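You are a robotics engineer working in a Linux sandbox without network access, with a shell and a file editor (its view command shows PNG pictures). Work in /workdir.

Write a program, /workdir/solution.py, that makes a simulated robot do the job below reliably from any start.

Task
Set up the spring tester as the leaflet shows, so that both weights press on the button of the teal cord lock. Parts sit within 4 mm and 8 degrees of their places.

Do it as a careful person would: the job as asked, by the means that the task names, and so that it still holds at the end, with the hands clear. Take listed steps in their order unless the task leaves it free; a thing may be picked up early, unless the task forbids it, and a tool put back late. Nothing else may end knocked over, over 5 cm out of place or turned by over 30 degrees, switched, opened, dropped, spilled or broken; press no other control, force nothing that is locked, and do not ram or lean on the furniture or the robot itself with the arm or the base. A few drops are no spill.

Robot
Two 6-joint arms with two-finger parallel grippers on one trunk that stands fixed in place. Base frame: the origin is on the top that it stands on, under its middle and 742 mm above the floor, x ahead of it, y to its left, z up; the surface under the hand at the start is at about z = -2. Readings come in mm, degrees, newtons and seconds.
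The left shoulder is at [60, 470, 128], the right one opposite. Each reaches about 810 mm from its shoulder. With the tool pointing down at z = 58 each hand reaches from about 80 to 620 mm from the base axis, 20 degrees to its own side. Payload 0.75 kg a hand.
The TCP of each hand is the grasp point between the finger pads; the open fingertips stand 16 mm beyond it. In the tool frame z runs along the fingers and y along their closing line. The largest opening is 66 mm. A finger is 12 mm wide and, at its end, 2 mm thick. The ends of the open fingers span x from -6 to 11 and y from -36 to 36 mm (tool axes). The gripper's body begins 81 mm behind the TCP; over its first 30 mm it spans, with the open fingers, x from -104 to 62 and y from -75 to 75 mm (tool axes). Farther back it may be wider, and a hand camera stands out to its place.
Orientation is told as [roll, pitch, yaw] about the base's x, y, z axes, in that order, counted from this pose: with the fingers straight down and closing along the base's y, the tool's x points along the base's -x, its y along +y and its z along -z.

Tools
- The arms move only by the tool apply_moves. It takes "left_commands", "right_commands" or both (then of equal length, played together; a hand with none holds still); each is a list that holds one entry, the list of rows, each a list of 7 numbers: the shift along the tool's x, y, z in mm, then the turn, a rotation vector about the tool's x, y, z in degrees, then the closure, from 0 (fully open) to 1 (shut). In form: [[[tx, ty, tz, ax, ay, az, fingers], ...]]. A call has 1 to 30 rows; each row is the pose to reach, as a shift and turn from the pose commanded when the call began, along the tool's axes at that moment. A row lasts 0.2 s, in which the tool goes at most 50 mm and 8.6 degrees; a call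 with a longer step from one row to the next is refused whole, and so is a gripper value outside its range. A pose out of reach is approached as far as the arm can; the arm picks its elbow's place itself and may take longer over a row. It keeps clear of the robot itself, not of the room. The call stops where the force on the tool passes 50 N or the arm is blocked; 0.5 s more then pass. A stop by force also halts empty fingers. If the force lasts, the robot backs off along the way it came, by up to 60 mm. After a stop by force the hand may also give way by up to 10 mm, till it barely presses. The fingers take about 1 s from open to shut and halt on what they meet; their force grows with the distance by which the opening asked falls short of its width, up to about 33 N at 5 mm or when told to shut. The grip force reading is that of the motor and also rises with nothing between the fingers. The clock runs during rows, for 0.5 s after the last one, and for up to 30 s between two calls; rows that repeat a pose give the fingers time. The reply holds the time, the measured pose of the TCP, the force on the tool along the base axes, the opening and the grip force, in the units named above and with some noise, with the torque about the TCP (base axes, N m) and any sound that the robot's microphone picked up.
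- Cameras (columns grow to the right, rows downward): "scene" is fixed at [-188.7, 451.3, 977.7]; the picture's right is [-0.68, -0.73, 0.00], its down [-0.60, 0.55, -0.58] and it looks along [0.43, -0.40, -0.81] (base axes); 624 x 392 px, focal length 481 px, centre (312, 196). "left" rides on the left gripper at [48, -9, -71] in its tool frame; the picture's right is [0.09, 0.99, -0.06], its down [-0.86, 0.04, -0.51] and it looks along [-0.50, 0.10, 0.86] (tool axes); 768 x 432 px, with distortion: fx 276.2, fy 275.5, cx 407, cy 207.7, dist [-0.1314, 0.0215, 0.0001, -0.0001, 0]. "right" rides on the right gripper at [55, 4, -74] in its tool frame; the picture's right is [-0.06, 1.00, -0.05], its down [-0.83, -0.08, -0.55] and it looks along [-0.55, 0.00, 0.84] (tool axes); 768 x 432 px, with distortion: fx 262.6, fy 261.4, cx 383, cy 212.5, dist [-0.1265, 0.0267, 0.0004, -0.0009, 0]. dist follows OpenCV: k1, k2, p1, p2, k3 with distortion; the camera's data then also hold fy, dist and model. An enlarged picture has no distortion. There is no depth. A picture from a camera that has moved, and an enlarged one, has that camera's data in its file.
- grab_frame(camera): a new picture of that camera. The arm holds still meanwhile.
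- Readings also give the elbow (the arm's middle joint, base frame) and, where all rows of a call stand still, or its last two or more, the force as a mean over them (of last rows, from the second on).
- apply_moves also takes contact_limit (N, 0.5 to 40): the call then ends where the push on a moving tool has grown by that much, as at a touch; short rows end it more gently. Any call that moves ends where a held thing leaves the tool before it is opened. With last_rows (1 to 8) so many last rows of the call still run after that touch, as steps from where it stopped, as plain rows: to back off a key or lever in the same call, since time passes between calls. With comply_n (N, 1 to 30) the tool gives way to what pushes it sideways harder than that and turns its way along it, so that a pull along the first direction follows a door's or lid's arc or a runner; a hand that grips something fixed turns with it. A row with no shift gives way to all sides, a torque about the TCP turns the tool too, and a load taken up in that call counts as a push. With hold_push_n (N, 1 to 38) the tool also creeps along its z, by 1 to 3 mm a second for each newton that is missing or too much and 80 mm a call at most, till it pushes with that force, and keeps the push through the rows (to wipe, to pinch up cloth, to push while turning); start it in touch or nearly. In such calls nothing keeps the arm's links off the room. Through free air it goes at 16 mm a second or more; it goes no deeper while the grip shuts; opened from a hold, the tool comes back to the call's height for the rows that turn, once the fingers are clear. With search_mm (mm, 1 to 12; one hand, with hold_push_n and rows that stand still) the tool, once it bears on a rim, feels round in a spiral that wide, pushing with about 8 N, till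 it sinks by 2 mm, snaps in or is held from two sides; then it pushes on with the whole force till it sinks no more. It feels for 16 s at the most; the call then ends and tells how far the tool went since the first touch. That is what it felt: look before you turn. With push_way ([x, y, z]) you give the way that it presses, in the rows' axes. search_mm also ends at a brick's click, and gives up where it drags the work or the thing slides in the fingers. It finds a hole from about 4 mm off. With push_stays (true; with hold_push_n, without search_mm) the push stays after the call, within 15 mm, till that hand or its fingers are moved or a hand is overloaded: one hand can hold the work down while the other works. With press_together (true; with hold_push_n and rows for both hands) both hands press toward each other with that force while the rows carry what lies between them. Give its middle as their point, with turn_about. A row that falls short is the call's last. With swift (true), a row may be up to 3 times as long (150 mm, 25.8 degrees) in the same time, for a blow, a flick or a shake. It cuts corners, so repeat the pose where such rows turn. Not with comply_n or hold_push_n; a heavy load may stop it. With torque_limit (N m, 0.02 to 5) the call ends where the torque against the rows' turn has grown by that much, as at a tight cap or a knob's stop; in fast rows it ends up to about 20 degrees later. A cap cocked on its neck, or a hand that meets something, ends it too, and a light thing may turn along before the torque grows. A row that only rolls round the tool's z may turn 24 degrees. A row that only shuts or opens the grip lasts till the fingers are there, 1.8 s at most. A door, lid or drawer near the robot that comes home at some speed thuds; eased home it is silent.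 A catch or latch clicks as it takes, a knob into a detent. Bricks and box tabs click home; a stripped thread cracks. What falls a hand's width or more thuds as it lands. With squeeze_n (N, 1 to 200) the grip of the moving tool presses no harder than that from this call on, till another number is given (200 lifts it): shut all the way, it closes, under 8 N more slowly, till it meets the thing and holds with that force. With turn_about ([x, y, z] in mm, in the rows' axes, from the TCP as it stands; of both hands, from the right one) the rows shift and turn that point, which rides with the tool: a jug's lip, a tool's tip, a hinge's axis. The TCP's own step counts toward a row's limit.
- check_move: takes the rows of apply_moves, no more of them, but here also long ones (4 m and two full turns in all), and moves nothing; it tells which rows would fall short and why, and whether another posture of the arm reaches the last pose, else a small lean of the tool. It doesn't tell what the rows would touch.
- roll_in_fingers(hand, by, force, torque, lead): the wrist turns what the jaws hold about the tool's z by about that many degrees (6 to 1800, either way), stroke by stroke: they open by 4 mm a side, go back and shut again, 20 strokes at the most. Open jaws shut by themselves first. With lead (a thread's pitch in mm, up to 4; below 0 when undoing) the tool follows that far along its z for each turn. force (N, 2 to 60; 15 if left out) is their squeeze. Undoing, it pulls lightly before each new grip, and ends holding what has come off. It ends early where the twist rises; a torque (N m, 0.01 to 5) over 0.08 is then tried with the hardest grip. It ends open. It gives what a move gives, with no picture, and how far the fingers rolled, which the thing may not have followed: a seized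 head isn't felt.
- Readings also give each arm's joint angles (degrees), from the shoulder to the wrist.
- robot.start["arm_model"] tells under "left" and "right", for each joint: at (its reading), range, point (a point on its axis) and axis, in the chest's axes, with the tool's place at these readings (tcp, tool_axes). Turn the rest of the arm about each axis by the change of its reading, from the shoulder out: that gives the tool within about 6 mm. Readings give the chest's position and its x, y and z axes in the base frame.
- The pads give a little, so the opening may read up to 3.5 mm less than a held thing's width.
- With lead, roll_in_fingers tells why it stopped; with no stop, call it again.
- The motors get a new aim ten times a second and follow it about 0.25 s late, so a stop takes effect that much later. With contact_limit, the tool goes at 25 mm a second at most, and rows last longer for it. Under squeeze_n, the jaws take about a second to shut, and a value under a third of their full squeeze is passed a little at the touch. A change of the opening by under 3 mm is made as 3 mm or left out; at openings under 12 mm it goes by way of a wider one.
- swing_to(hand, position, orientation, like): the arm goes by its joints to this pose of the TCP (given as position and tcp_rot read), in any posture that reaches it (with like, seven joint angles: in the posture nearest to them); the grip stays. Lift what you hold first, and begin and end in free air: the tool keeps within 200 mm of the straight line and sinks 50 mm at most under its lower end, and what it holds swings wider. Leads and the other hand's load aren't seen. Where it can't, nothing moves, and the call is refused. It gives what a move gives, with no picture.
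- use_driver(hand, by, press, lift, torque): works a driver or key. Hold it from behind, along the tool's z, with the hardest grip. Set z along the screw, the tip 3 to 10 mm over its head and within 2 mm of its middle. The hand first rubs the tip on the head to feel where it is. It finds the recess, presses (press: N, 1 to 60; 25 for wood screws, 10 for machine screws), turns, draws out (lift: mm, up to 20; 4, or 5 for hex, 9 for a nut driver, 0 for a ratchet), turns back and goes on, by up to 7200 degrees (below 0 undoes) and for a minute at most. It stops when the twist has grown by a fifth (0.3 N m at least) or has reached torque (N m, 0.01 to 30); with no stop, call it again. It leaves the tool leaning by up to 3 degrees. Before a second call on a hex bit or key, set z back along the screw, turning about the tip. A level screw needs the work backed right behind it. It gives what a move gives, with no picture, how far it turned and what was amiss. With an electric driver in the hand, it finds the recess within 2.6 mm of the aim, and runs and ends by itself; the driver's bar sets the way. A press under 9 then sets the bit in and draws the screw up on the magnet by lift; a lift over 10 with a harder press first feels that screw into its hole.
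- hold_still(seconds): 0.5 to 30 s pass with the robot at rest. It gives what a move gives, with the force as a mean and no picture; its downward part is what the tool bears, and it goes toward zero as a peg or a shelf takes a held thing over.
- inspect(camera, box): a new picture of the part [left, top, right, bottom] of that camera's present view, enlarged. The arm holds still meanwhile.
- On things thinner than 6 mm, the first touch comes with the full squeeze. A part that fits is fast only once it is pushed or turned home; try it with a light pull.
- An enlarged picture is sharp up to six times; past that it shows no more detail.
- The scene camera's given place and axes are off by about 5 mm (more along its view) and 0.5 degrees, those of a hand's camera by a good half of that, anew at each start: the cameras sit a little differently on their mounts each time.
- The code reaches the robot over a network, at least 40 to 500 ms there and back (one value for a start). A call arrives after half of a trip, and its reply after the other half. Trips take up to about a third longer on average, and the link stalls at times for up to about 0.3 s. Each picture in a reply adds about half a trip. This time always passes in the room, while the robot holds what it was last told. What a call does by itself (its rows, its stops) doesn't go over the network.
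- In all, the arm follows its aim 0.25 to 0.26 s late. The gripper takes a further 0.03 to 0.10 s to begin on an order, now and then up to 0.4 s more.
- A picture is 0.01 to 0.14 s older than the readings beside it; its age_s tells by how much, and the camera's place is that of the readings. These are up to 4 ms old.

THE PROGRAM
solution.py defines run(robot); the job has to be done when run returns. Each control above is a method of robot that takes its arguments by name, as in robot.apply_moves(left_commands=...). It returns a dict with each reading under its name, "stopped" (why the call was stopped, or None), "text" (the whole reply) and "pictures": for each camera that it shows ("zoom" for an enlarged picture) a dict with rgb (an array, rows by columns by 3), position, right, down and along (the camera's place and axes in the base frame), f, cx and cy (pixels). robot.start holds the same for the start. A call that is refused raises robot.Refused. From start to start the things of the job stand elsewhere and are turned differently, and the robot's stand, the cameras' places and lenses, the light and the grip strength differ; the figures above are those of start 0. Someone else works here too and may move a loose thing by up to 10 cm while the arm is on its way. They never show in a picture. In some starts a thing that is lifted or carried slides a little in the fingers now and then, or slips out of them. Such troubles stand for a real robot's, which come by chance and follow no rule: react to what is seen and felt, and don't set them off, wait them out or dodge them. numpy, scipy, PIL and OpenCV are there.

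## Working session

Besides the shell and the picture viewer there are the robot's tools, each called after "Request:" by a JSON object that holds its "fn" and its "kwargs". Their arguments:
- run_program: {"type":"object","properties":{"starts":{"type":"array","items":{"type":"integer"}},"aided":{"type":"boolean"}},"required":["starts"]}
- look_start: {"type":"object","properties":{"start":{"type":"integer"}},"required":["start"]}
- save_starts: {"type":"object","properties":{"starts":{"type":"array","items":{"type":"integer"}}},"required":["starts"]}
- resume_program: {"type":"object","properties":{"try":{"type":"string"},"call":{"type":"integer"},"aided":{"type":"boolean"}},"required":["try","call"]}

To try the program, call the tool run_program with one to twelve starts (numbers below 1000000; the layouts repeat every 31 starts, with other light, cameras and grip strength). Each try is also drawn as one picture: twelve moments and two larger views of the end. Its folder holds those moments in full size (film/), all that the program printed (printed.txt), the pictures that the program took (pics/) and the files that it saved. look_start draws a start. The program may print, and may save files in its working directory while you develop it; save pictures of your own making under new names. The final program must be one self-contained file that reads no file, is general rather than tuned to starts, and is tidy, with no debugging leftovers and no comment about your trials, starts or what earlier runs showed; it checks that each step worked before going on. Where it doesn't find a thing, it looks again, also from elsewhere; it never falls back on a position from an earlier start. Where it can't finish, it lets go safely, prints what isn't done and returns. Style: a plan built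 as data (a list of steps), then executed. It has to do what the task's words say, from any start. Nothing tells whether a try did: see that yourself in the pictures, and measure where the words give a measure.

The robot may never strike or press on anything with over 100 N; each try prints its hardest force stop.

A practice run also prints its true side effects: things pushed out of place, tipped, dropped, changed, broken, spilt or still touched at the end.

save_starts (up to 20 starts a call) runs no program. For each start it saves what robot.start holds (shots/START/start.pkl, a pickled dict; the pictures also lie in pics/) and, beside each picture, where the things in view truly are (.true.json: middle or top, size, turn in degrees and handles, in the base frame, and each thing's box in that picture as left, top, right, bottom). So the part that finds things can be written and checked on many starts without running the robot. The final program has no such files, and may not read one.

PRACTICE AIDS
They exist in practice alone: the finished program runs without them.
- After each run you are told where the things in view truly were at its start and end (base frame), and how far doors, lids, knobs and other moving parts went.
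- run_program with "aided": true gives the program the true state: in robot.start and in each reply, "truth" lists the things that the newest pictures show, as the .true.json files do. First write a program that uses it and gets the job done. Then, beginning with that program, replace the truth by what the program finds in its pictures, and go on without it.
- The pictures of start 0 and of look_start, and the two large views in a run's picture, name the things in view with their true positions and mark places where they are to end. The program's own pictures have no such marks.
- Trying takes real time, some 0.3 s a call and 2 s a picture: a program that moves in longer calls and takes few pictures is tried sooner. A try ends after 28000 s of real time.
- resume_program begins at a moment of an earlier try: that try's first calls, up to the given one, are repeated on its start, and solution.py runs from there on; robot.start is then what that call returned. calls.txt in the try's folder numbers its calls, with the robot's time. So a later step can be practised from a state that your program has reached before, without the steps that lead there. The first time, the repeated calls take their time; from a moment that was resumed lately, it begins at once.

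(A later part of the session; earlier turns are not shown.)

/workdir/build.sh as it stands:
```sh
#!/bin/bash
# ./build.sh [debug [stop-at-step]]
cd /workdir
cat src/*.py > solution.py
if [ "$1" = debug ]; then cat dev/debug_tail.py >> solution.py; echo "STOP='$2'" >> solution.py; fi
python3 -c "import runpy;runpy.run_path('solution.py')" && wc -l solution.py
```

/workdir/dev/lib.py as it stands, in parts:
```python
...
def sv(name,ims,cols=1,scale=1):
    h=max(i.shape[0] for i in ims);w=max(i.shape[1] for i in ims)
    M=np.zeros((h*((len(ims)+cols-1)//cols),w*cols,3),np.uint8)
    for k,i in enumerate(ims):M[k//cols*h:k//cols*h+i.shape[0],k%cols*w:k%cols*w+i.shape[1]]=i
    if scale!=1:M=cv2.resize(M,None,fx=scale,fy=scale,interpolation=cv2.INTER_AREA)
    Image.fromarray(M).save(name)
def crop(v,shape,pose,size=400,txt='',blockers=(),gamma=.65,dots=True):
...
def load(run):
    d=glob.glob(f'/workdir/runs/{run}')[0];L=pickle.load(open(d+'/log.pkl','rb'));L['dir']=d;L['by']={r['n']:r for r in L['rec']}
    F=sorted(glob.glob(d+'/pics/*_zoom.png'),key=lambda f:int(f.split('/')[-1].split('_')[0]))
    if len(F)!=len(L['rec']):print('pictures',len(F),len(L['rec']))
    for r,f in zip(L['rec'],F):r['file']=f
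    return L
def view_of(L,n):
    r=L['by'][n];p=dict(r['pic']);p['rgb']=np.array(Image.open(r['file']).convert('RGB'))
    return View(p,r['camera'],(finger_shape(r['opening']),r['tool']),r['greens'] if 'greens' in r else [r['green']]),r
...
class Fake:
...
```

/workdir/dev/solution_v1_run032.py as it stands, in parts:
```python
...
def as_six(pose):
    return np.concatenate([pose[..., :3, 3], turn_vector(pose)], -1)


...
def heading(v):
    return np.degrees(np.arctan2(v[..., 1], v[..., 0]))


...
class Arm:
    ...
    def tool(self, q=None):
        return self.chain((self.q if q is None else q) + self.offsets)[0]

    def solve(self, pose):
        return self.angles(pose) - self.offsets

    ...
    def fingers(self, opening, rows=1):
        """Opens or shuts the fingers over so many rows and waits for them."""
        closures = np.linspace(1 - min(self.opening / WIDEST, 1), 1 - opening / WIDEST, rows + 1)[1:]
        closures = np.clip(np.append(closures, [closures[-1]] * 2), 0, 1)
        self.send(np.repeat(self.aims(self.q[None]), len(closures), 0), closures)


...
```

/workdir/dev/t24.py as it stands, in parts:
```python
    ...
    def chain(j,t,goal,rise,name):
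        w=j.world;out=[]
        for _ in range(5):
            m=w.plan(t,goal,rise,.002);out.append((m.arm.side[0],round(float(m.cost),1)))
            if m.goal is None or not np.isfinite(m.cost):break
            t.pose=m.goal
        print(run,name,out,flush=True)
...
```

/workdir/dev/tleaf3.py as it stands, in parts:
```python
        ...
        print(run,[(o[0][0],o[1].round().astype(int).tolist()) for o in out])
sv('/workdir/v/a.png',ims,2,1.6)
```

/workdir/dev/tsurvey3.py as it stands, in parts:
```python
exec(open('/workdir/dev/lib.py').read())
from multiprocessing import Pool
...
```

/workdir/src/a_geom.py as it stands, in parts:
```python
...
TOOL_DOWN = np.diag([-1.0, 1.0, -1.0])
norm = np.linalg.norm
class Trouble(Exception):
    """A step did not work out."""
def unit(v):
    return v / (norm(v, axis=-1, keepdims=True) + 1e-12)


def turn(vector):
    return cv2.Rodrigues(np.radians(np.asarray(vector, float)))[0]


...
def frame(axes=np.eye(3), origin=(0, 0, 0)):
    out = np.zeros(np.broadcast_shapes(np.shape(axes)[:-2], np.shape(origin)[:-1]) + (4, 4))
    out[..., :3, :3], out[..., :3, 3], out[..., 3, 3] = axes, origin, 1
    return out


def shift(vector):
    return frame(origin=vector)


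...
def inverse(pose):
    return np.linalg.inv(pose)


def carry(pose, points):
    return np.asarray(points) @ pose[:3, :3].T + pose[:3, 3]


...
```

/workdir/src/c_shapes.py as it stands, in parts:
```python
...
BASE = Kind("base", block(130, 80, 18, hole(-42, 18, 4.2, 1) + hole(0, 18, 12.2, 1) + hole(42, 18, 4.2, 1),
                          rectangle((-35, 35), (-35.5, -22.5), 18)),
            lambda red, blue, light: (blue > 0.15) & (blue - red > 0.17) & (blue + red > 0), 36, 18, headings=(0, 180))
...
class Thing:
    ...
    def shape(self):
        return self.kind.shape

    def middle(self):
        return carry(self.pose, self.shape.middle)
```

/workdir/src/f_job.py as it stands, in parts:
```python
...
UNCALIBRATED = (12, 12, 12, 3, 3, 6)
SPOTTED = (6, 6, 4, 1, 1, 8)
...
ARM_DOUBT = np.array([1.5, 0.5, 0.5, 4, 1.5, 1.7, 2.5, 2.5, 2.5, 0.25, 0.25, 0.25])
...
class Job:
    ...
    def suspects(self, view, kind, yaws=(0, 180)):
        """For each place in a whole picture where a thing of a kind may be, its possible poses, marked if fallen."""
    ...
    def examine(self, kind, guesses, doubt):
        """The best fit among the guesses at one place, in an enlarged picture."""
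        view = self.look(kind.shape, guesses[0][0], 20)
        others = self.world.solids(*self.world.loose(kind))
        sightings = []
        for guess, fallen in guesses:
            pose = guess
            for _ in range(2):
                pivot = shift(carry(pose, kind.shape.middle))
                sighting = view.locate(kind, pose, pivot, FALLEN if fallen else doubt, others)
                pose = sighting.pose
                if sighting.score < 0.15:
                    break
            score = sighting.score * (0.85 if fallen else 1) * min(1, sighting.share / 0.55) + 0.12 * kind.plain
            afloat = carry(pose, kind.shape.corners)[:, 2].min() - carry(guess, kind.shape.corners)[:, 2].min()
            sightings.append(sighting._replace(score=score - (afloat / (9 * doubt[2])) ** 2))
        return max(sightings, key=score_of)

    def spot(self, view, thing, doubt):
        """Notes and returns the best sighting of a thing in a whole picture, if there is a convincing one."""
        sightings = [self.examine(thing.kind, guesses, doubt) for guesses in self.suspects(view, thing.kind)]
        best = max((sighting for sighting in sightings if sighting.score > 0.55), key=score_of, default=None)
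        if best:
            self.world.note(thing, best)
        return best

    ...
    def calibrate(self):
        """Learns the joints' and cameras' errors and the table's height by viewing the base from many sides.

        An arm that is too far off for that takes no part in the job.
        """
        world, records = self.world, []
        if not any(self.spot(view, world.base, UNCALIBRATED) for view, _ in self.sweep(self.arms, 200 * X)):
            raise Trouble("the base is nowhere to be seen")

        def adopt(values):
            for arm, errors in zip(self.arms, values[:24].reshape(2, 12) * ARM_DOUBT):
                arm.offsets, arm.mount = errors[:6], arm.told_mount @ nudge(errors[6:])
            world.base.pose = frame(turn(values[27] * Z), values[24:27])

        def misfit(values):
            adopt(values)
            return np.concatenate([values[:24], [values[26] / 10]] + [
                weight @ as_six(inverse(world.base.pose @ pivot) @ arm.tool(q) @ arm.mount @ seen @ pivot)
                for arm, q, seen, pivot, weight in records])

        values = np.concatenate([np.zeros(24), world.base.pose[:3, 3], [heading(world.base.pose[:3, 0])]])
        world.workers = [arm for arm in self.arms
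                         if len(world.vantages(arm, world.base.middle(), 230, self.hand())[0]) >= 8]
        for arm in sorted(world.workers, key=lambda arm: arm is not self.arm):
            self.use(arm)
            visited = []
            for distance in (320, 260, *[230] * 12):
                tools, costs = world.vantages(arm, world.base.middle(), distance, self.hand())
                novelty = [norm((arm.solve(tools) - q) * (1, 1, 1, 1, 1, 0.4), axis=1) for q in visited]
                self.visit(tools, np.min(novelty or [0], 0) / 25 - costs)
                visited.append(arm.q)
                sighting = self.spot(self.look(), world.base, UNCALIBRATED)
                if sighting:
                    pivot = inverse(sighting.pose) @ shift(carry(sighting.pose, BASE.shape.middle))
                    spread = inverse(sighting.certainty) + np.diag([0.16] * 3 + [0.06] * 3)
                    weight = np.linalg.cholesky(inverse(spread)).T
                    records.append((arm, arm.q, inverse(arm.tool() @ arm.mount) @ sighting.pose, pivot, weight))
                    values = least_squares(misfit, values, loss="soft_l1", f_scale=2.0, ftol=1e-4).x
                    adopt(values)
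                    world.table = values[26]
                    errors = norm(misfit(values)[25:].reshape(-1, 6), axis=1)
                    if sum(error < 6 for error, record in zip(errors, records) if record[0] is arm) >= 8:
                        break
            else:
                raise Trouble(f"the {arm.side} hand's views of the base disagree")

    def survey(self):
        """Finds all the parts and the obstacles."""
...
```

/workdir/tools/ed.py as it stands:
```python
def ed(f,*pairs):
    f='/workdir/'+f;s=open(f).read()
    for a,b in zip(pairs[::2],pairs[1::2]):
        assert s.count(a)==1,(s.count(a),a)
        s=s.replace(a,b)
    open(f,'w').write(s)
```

Request:
{"fn": "run_program", "kwargs": {"starts": [2104]}}

```text
start 2104: the program ran to its end; ended at 42 s after 19 calls; force stops 0; side effects: none; picture: runs/061_start2104/film.png
truly, at the start (base frame, mm): tester base middle [328.0, 33.0, 6.0], turned -39.0 degrees; brass nest middle [283.0, 192.0, 5.0], turned -54.0 degrees; cord lock middle [331.0, 144.0, 2.0], turned 169.0 degrees; tester post middle [170.0, 351.0, 39.0], turned -57.0 degrees; tester post middle [219.0, 343.0, 39.0], turned -90.0 degrees; guide bridge middle [230.0, -206.0, 4.0], turned 68.0 degrees; push rod middle [386.0, 203.0, 42.0], turned 74.0 degrees; ring weight middle [25.0, -102.0, 6.0], turned -69.0 degrees; ring weight middle [357.0, -108.0, 6.0], turned 106.0 degrees; teal lock button middle [343.0, 142.0, 2.0], slid to -0.0 (shut 0.0, open 4.0); leaflet middle [569.0, 95.0, 129.0], turned -96.0 degrees; tester rack middle [188.0, 306.0, 8.0], turned -98.0 degrees; large lock barrel middle [184.0, -315.0, 22.0], turned -42.0 degrees; large lock barrel middle [199.0, -350.0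, 22.0], turned -102.0 degrees; barrel rack middle [199.0, -350.0, 6.0], turned -67.0 degrees
truly, at the end (base frame, mm): tester base middle [328.0, 33.0, 6.0], turned -39.0 degrees; brass nest middle [283.0, 192.0, 5.0], turned -54.0 degrees; cord lock middle [331.0, 144.0, 2.0], turned 169.0 degrees; tester post middle [170.0, 351.0, 39.0], turned -57.0 degrees; tester post middle [219.0, 343.0, 39.0], turned -90.0 degrees; guide bridge middle [230.0, -206.0, 4.0], turned 68.0 degrees; push rod middle [386.0, 203.0, 42.0], turned 74.0 degrees; ring weight middle [25.0, -102.0, 6.0], turned -69.0 degrees; ring weight middle [357.0, -108.0, 6.0], turned 106.0 degrees; leaflet middle [434.0, -558.0, 129.0], turned -85.0 degrees; large lock barrel middle [213.0, -385.0, 22.0], turned -57.0 degrees; large lock barrel middle [199.0, -350.0, 22.0], turned -102.0 degrees; barrel rack middle [199.0, -350.0, 6.0], turned -67.0 degrees; large lock barrel middle [184.0, -315.0, 22.0], turned -42.0 degrees; tester rack middle [188.0, 306.0, 8.0], turned -98.0 degrees; teal lock button middle [343.0, 142.0, 2.0], slid to -0.0 (shut 0.0, open 4.0)
truly, parts that move: teal lock button slides from 0 (shut) to 4 (open) mm: -0 at the start, -0 to -0 on the way, -0 at the end
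measure the arms against the base: the right hand has no room to look from
measure the arms against the base: the left hand has no room to look from
measure the arms against the base: the left hand has no room to look from
Not done: measure the arms against the base; find the parts; nest into the base's pocket; cord lock into the nest, button up; first post into the base; second post into the base; bridge onto the posts; push rod through the bridge; first weight onto the rod; second weight onto the rod; check the tester from the side; take both hands away
```

```bash
cd /workdir; ./build.sh; grep -v sync runs/061_start2104/debug.txt | sed 's/ off .*//' | cut -c1-90 | head -90
```

```text
1498 solution.py
STEP raise both hands call 0 t 0.0 cpu 0
  go 2 left [320. 423. 330.] [-10. -94.  75.   0. 109. -10.]
  go 4 right [ 320. -423.  330.] [ 10. -94.  75.   0. 109.  10.]
STEP measure the arms against the base call 4 t 9.8 cpu 0
  go 5 right [131. -42. 275.] [ 82. -69.  58.  -4.  92.  22.]
   examine 8 base 0.77 at [363.8  20.3  11.9] z[-0.09  0.06  0.99]
  go 9 right [330. -53. 242.] [ 57. -57.  46.   1.  91.  -3.]
   examine 12 base 0.57 at [349.7  10.4 -10.7] z[-0.06  0.08  1.  ]
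  go 13 right [272. -58. 146.] [ 64. -74.  95.  -8.  41.   5.]
   examine 16 base 0.74 at [320.9  42.9   1.1] z[-0.    0.02  1.  ]
  TROUBLE 16 the right hand has no room to look from
  go 17 right [ 320. -423.  330.] [ 10. -76.  76.  -9. 111.   5.]
  TROUBLE 17 the left hand has no room to look from
  TROUBLE 17 the left hand has no room to look from
  CAL left [0. 0. 0. 0. 0. 0.] [ 0. -0.  0.  0. -0.  0.]
  CAL right [  0.   -18.19  -0.65   8.94  -2.28   5.48] [ -0.35 -14.68 -29.69  -0.12  -0.1
  CAL base [ 291.19   45.1   183.53   -0.     -0.   -136.62]
STEP lay the part down call 17 t 3.5 cpu 7
STEP take both hands away call 17 t 3.5 cpu 7
  go 18 right [ 320. -423.  330.] [ 10. -75.  76.  -9. 111.   5.]
  go 19 left [320. 423. 330.] [-10. -93.  75.   0. 109. -10.]
END call 19 t 42.3 cpu 7
```

```bash
cd /workdir; python - <<'E'
exec(open('/workdir/dev/lib.py').read())
L=load('061_start2104');ims=[]
for n in (8,12,16):
    v,r=view_of(L,n)
    for f in r['fits']:
        print(n,'start',as_six(f['start'])[:3].round(),round(heading(f['start'][:3,0])),'->',f['pose'][:3,3].round(),round(heading(f['pose'][:3,0])),f['pose'][:2,2],round(f['score'],2))
        if n==12:ims.append(crop(v,BASE.shape,f['pose'],300,str(round(f['score'],2))))
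sv('/workdir/v/a.png',ims,4)
V=[];N=[];low=0;tot=0
for f in sorted(glob.glob('/workdir/runs/0[45]*/debug.txt')):
    t=open(f).read()
    if 'CAL base' not in t:continue
    for l in t.split('\n'):
        if l.startswith('  CAL l') or l.startswith('  CAL r'):V.append(np.array(l.replace('[',' ').replace(']',' ').split()[2:],float)/ARM_DOUBT)
    s=t[t.index('STEP measure'):t.index('CAL base')];N.append((s.count(' go '),f.split('/')[-2],s.count('TROUBLE')))
V=np.array(V);print(len(V));print(abs(V).max(0));print(V.std(0));print(V.mean(0));print(sorted(N)[::-1][:10],np.median([n[0] for n in N]))
E
```

```text
8 start [362.  22.   0.] 146 -> [365.  20.   3.] 142 [-0.09  0.06] 0.67
8 start [365.  20.   3.] 142 -> [365.  20.   3.] 142 [-0.09  0.06] 0.68
8 start [362.  22.   0.] -34 -> [365.  20.   3.] -38 [-0.09  0.06] 0.76
8 start [365.  20.   3.] -38 -> [365.  20.   3.] -38 [-0.09  0.06] 0.77
12 start [348.   3.   0.] 144 -> [348.  10. -15.] 144 [ 0.03 -0.02] 0.42
12 start [348.  10. -15.] 144 -> [350.  10. -20.] 142 [-0.06  0.08] 0.63
12 start [348.   3.   0.] -36 -> [349.   2.  -6.] -38 [-0.09  0.07] 0.45
12 start [349.   2.  -6.] -38 -> [349.   2.  -6.] -38 [-0.09  0.07] 0.46
16 start [320.  42.  -9.] 143 -> [321.  43.  -8.] 143 [-0.    0.01] 0.6
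16 start [321.  43.  -8.] 143 -> [321.  43.  -8.] 143 [-0.    0.01] 0.6
16 start [320.  42.  -9.] -37 -> [321.  43.  -8.] -37 [-0.    0.02] 0.74
16 start [321.  43.  -8.] -37 -> [321.  43.  -8.] -37 [-0.    0.02] 0.74
126
[2.12 1.64 1.4  1.65 2.4  2.58 1.64 2.79 4.22 1.88 1.72 1.48]
[0.74 0.55 0.56 0.64 0.94 1.04 0.65 0.74 1.4  0.81 0.6  0.42]
[ 0.11  0.03  0.07 -0.08 -0.17 -0.16  0.06  0.56 -0.65  0.17  0.03 -0.  ]
[(26, '058_start2087', 0), (25, '057_start3017', 0), (22, '052_start2091', 0), (22, '042_start1044', 0), (20, '058_start2098', 0), (20, '051_start2038', 0), (20, '049_start1013', 0), (20, '042_start1013', 0), (19, '058_start2097', 0), (19, '058_start2086', 0)] 18.0
```

View /workdir/v/a.png

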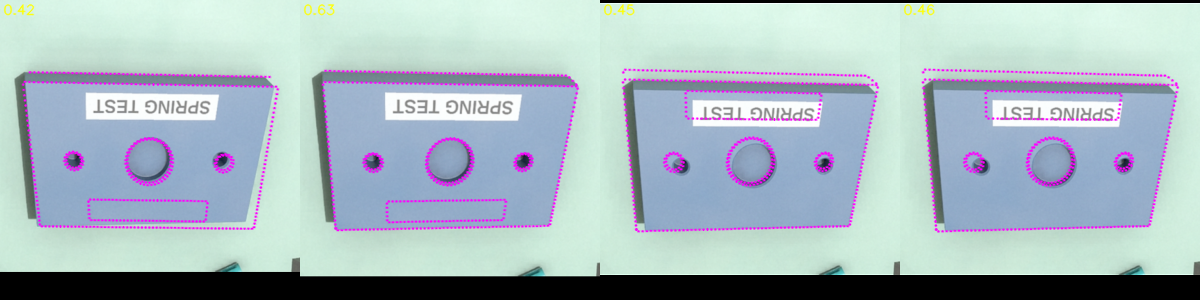

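```bash
cd /workdir; python - <<'E'
exec(open('/workdir/tools/ed.py').read())
ed('src/f_job.py','''        sightings = [self.examine(thing.kind, guesses, doubt) for guesses in self.suspects(view, thing.kind)]
''','''        sightings = []
        for guesses in self.suspects(view, thing.kind):
            depths = np.outer((0, -1.2, 1.2), doubt[2] * unit(guesses[0][0][:3, 3] - view.camera[:3, 3]))
            guesses = [(shift(farther) @ pose, fallen) for farther in depths for pose, fallen in guesses]
            sightings.append(self.examine(thing.kind, guesses, doubt))
''','''        world, records = self.world, []
        if not any(self.spot(view, world.base, UNCALIBRATED) for view, _ in self.sweep(self.arms, 200 * X)):
            raise Trouble("the base is nowhere to be seen")
''','''        world, records = self.world, []
        limits = np.array([5.5] * 24 + [1000, 1000, 25, 1000])  # of the arms' errors, in doubts, and of the base's pose
''','''            world.base.pose = frame(turn(values[27] * Z), values[24:27])
''','''            world.base.pose, world.table = frame(turn(values[27] * Z), values[24:27]), values[26]
''','''        values = np.concatenate([np.zeros(24), world.base.pose[:3, 3], [heading(world.base.pose[:3, 0])]])
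''','''        def record(arm, sighting, yaw):
            pose = sighting.pose
            if pose[:3, 0] @ turn(yaw * Z)[:, 0] < 0:  # but for its label, the base is the same either way round
                pose = pose @ frame(turn(180 * Z))
            pivot = inverse(pose) @ shift(carry(pose, BASE.shape.middle))
            spread = inverse(sighting.certainty) + np.diag([0.16] * 3 + [0.06] * 3)
            return arm, arm.q, inverse(arm.tool() @ arm.mount) @ pose, pivot, np.linalg.cholesky(inverse(spread)).T

        adopt(0 * limits)
        world.base.score = 0.0
        if not any(self.spot(view, world.base, UNCALIBRATED) for view, _ in self.sweep(self.arms, 200 * X)):
            raise Trouble("the base is nowhere to be seen")
        values = np.concatenate([np.zeros(24), world.base.pose[:2, 3], [0, heading(world.base.pose[:3, 0])]])
''','''                    pivot = inverse(sighting.pose) @ shift(carry(sighting.pose, BASE.shape.middle))
                    spread = inverse(sighting.certainty) + np.diag([0.16] * 3 + [0.06] * 3)
                    weight = np.linalg.cholesky(inverse(spread)).T
                    records.append((arm, arm.q, inverse(arm.tool() @ arm.mount) @ sighting.pose, pivot, weight))
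                    values = least_squares(misfit, values, loss="soft_l1", f_scale=2.0, ftol=1e-4).x
                    adopt(values)
                    world.table = values[26]
                    errors = norm(misfit(values)[25:].reshape(-1, 6), axis=1)
                    if sum(error < 6 for error, record in zip(errors, records) if record[0] is arm) >= 8:
''','''                    records.append(record(arm, sighting, values[27]))
                    values = least_squares(misfit, values, bounds=(-limits, limits), loss="soft_l1", f_scale=2.0,
                                           ftol=1e-4).x
                    adopt(values)
                    errors = norm(misfit(values)[25:].reshape(-1, 6), axis=1)
                    if sum(error < 6 for error, (seer, *_) in zip(errors, records) if seer is arm) >= 8:
''')
E
grep -n "^def frame" -A8 src/a_geom.py; awk 'length>120' src/*.py
cat > dev/tcal7.py <<'E'
# replays logged calibration pictures through the new calibrate()
exec(open('/workdir/dev/lib.py').read())
from multiprocessing import Pool
def one(run):
    L=load(run);calls=[int(l.split('call')[1].split()[0]) for l in open(L['dir']+'/debug.txt') if l.startswith('STEP')]
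    R=[r for r in L['rec'] if calls[1]<r['n']<=calls[2]]
    j=Job(Fake(L['start']));w=j.world;A={a.side:a for a in j.arms};S=[];t0=time.process_time()
    groups=[]
    for r in R:
        if r['wide']:groups.append([r])
        else:groups[-1].append(r)
    cur=[]
    def nxt(side=None):
        g=next((g for g in groups if side in(None,g[0]['side'])),None)
        if g is None:raise Trouble('out of pictures')
        groups[:]=[h for h in groups if h is not g];cur[:]=g;j.arm=A[g[0]['side']];j.arm.q=g[0]['q']
    def look(shape=None,pose=None,margin=0):
        r=cur[0] if shape is None or len(cur)<2 else min(cur[1:],key=lambda r:norm(r['fits'][0]['start'][:3,3]-pose[:3,3]))
        v=view_of(L,r['n'])[0];j.arm.q=r['q'];v.camera=j.arm.tool()@j.arm.mount;v.fingers=(v.fingers[0],j.arm.tool());return v
    def sweep(*a):
        while 1:nxt();yield look(),1
    j.look=look;j.sweep=sweep;j.visit=lambda *a:nxt(j.arm.side);j.use=lambda a:setattr(j,'arm',a)
    sp=j.spot
    def spot(*a):
        s=sp(*a);S.append(s.score if s else 0);return s
    j.spot=spot;msg='ok'
    try:j.calibrate()
    except Trouble as e:msg=str(e)
    d=[]
    for a,(o,m) in zip(j.arms,L['cal']):
        q=a.solve(frame(TOOL_DOWN,w.base.middle()+60*Z));d+=[norm((a.tool(q)-a.chain(q+o)[0])[:3,3]),norm((a.mount-m)[:3,3])]
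    old=sum(max([f['score'] for r in R[i+1:i+3] if not r['wide'] for f in r['fits']] or [0])<.55 for i,r in enumerate(R) if r['wide'])
    return f"{run} {msg} views {len(S)} missed {S.count(0)} (was {old}) least {min(s for s in S if s):.2f} diff {np.round(d,1)} yaw {heading(w.base.pose[:3,0]):.0f} z {w.table:.1f} cpu {time.process_time()-t0:.0f}"
with Pool(2) as p:
    for o in p.imap(one,sys.argv[1:]):print(o,flush=True)
E
python dev/tcal7.py 061_start2104 057_start3017 058_start2087 052_start2091 042_start1044 058_start2098 058_start2097 058_start2086 058_start2153 058_start2078
```

```text
53:def frame(axes=np.eye(3), origin=(0, 0, 0)):
54-    out = np.zeros(np.broadcast_shapes(np.shape(axes)[:-2], np.shape(origin)[:-1]) + (4, 4))
55-    out[..., :3, :3], out[..., :3, 3], out[..., 3, 3] = axes, origin, 1
56-    return out
57-
58-
59-def shift(vector):
60-    return frame(origin=vector)
61-
061_start2104 out of pictures views 3 missed 0 (was 0) least 0.74 diff [  0.    0.  182.3  31.8] yaw -38 z -5.1 cpu 10
057_start3017 ok views 17 missed 0 (was 7) least 0.60 diff [1.2 0.2 1.4 0.3] yaw 68 z -2.8 cpu 64
058_start2087 ok views 19 missed 2 (was 7) least 0.73 diff [1.4 0.1 1.1 0.4] yaw -112 z -4.8 cpu 72
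052_start2091 ok views 20 missed 3 (was 2) least 0.70 diff [0.4 0.4 0.1 0.5] yaw 164 z -10.2 cpu 66
042_start1044 ok views 17 missed 0 (was 3) least 0.68 diff [0.7 0.8 0.7 0.1] yaw -100 z -7.4 cpu 60
058_start2098 ok views 18 missed 1 (was 2) least 0.72 diff [0.3 0.1 0.1 0.3] yaw -100 z -6.9 cpu 65
058_start2097 ok views 17 missed 0 (was 1) least 0.71 diff [0.2 0.1 0.3 0.2] yaw -109 z -9.2 cpu 59
058_start2086 ok views 18 missed 0 (was 0) least 0.71 diff [0. 0. 0. 0.] yaw -156 z -2.5 cpu 59
058_start2153 ok views 17 missed 0 (was 0) least 0.70 diff [0. 0. 0. 0.] yaw 164 z -10.6 cpu 60
058_start2078 ok views 17 missed 0 (was 0) least 0.71 diff [0. 0. 0. 0.] yaw -87 z -5.1 cpu 55
```

```bash
cd /workdir; python - <<'E'
exec(open('/workdir/tools/ed.py').read())
ed('src/f_job.py','''                raise Trouble(f"the {arm.side} hand's views of the base disagree")
''','''                raise Trouble(f"the {arm.side} hand's views of the base disagree")
        self.spot(self.look(), world.base, SPOTTED)  # now its label tells which way round it is
''')
E
python dev/tcal7.py 057_start3017 058_start2087; sed -n '/def calibrate/,/def survey/p' src/f_job.py; ./build.sh; cp solution.py dev/solution_v7.py; ./build.sh debug "find"
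```

```text
057_start3017 ok views 18 missed 0 (was 7) least 0.60 diff [1.2 0.2 1.4 0.3] yaw -112 z -2.8 cpu 65
058_start2087 ok views 20 missed 2 (was 7) least 0.73 diff [1.4 0.1 1.1 0.4] yaw -112 z -4.8 cpu 74
    def calibrate(self):
        """Learns the joints' and cameras' errors and the table's height by viewing the base from many sides.

        An arm that is too far off for that takes no part in the job.
        """
        world, records = self.world, []
        limits = np.array([5.5] * 24 + [1000, 1000, 25, 1000])  # of the arms' errors, in doubts, and of the base's pose

        def adopt(values):
            for arm, errors in zip(self.arms, values[:24].reshape(2, 12) * ARM_DOUBT):
                arm.offsets, arm.mount = errors[:6], arm.told_mount @ nudge(errors[6:])
            world.base.pose, world.table = frame(turn(values[27] * Z), values[24:27]), values[26]

        def misfit(values):
            adopt(values)
            return np.concatenate([values[:24], [values[26] / 10]] + [
                weight @ as_six(inverse(world.base.pose @ pivot) @ arm.tool(q) @ arm.mount @ seen @ pivot)
                for arm, q, seen, pivot, weight in records])

        def record(arm, sighting, yaw):
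            pose = sighting.pose
            if pose[:3, 0] @ turn(yaw * Z)[:, 0] < 0:  # but for its label, the base is the same either way round
                pose = pose @ frame(turn(180 * Z))
            pivot = inverse(pose) @ shift(carry(pose, BASE.shape.middle))
            spread = inverse(sighting.certainty) + np.diag([0.16] * 3 + [0.06] * 3)
            return arm, arm.q, inverse(arm.tool() @ arm.mount) @ pose, pivot, np.linalg.cholesky(inverse(spread)).T

        adopt(0 * limits)
        world.base.score = 0.0
        if not any(self.spot(view, world.base, UNCALIBRATED) for view, _ in self.sweep(self.arms, 200 * X)):
            raise Trouble("the base is nowhere to be seen")
        values = np.concatenate([np.zeros(24), world.base.pose[:2, 3], [0, heading(world.base.pose[:3, 0])]])
        world.workers = [arm for arm in self.arms
                         if len(world.vantages(arm, world.base.middle(), 230, self.hand())[0]) >= 8]
        for arm in sorted(world.workers, key=lambda arm: arm is not self.arm):
            self.use(arm)
            visited = []
            for distance in (320, 260, *[230] * 12):
                tools, costs = world.vantages(arm, world.base.middle(), distance, self.hand())
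                novelty = [norm((arm.solve(tools) - q) * (1, 1, 1, 1, 1, 0.4), axis=1) for q in visited]
                self.visit(tools, np.min(novelty or [0], 0) / 25 - costs)
                visited.append(arm.q)
                sighting = self.spot(self.look(), world.base, UNCALIBRATED)
                if sighting:
                    records.append(record(arm, sighting, values[27]))
                    values = least_squares(misfit, values, bounds=(-limits, limits), loss="soft_l1", f_scale=2.0,
                                           ftol=1e-4).x
                    adopt(values)
                    errors = norm(misfit(values)[25:].reshape(-1, 6), axis=1)
                    if sum(error < 6 for error, (seer, *_) in zip(errors, records) if seer is arm) >= 8:
                        break
            else:
                raise Trouble(f"the {arm.side} hand's views of the base disagree")
        self.spot(self.look(), world.base, SPOTTED)  # now its label tells which way round it is

    def survey(self):
1511 solution.py
1608 solution.py
```

```bash
cd /workdir; ./build.sh debug
```

```text
1608 solution.py
```

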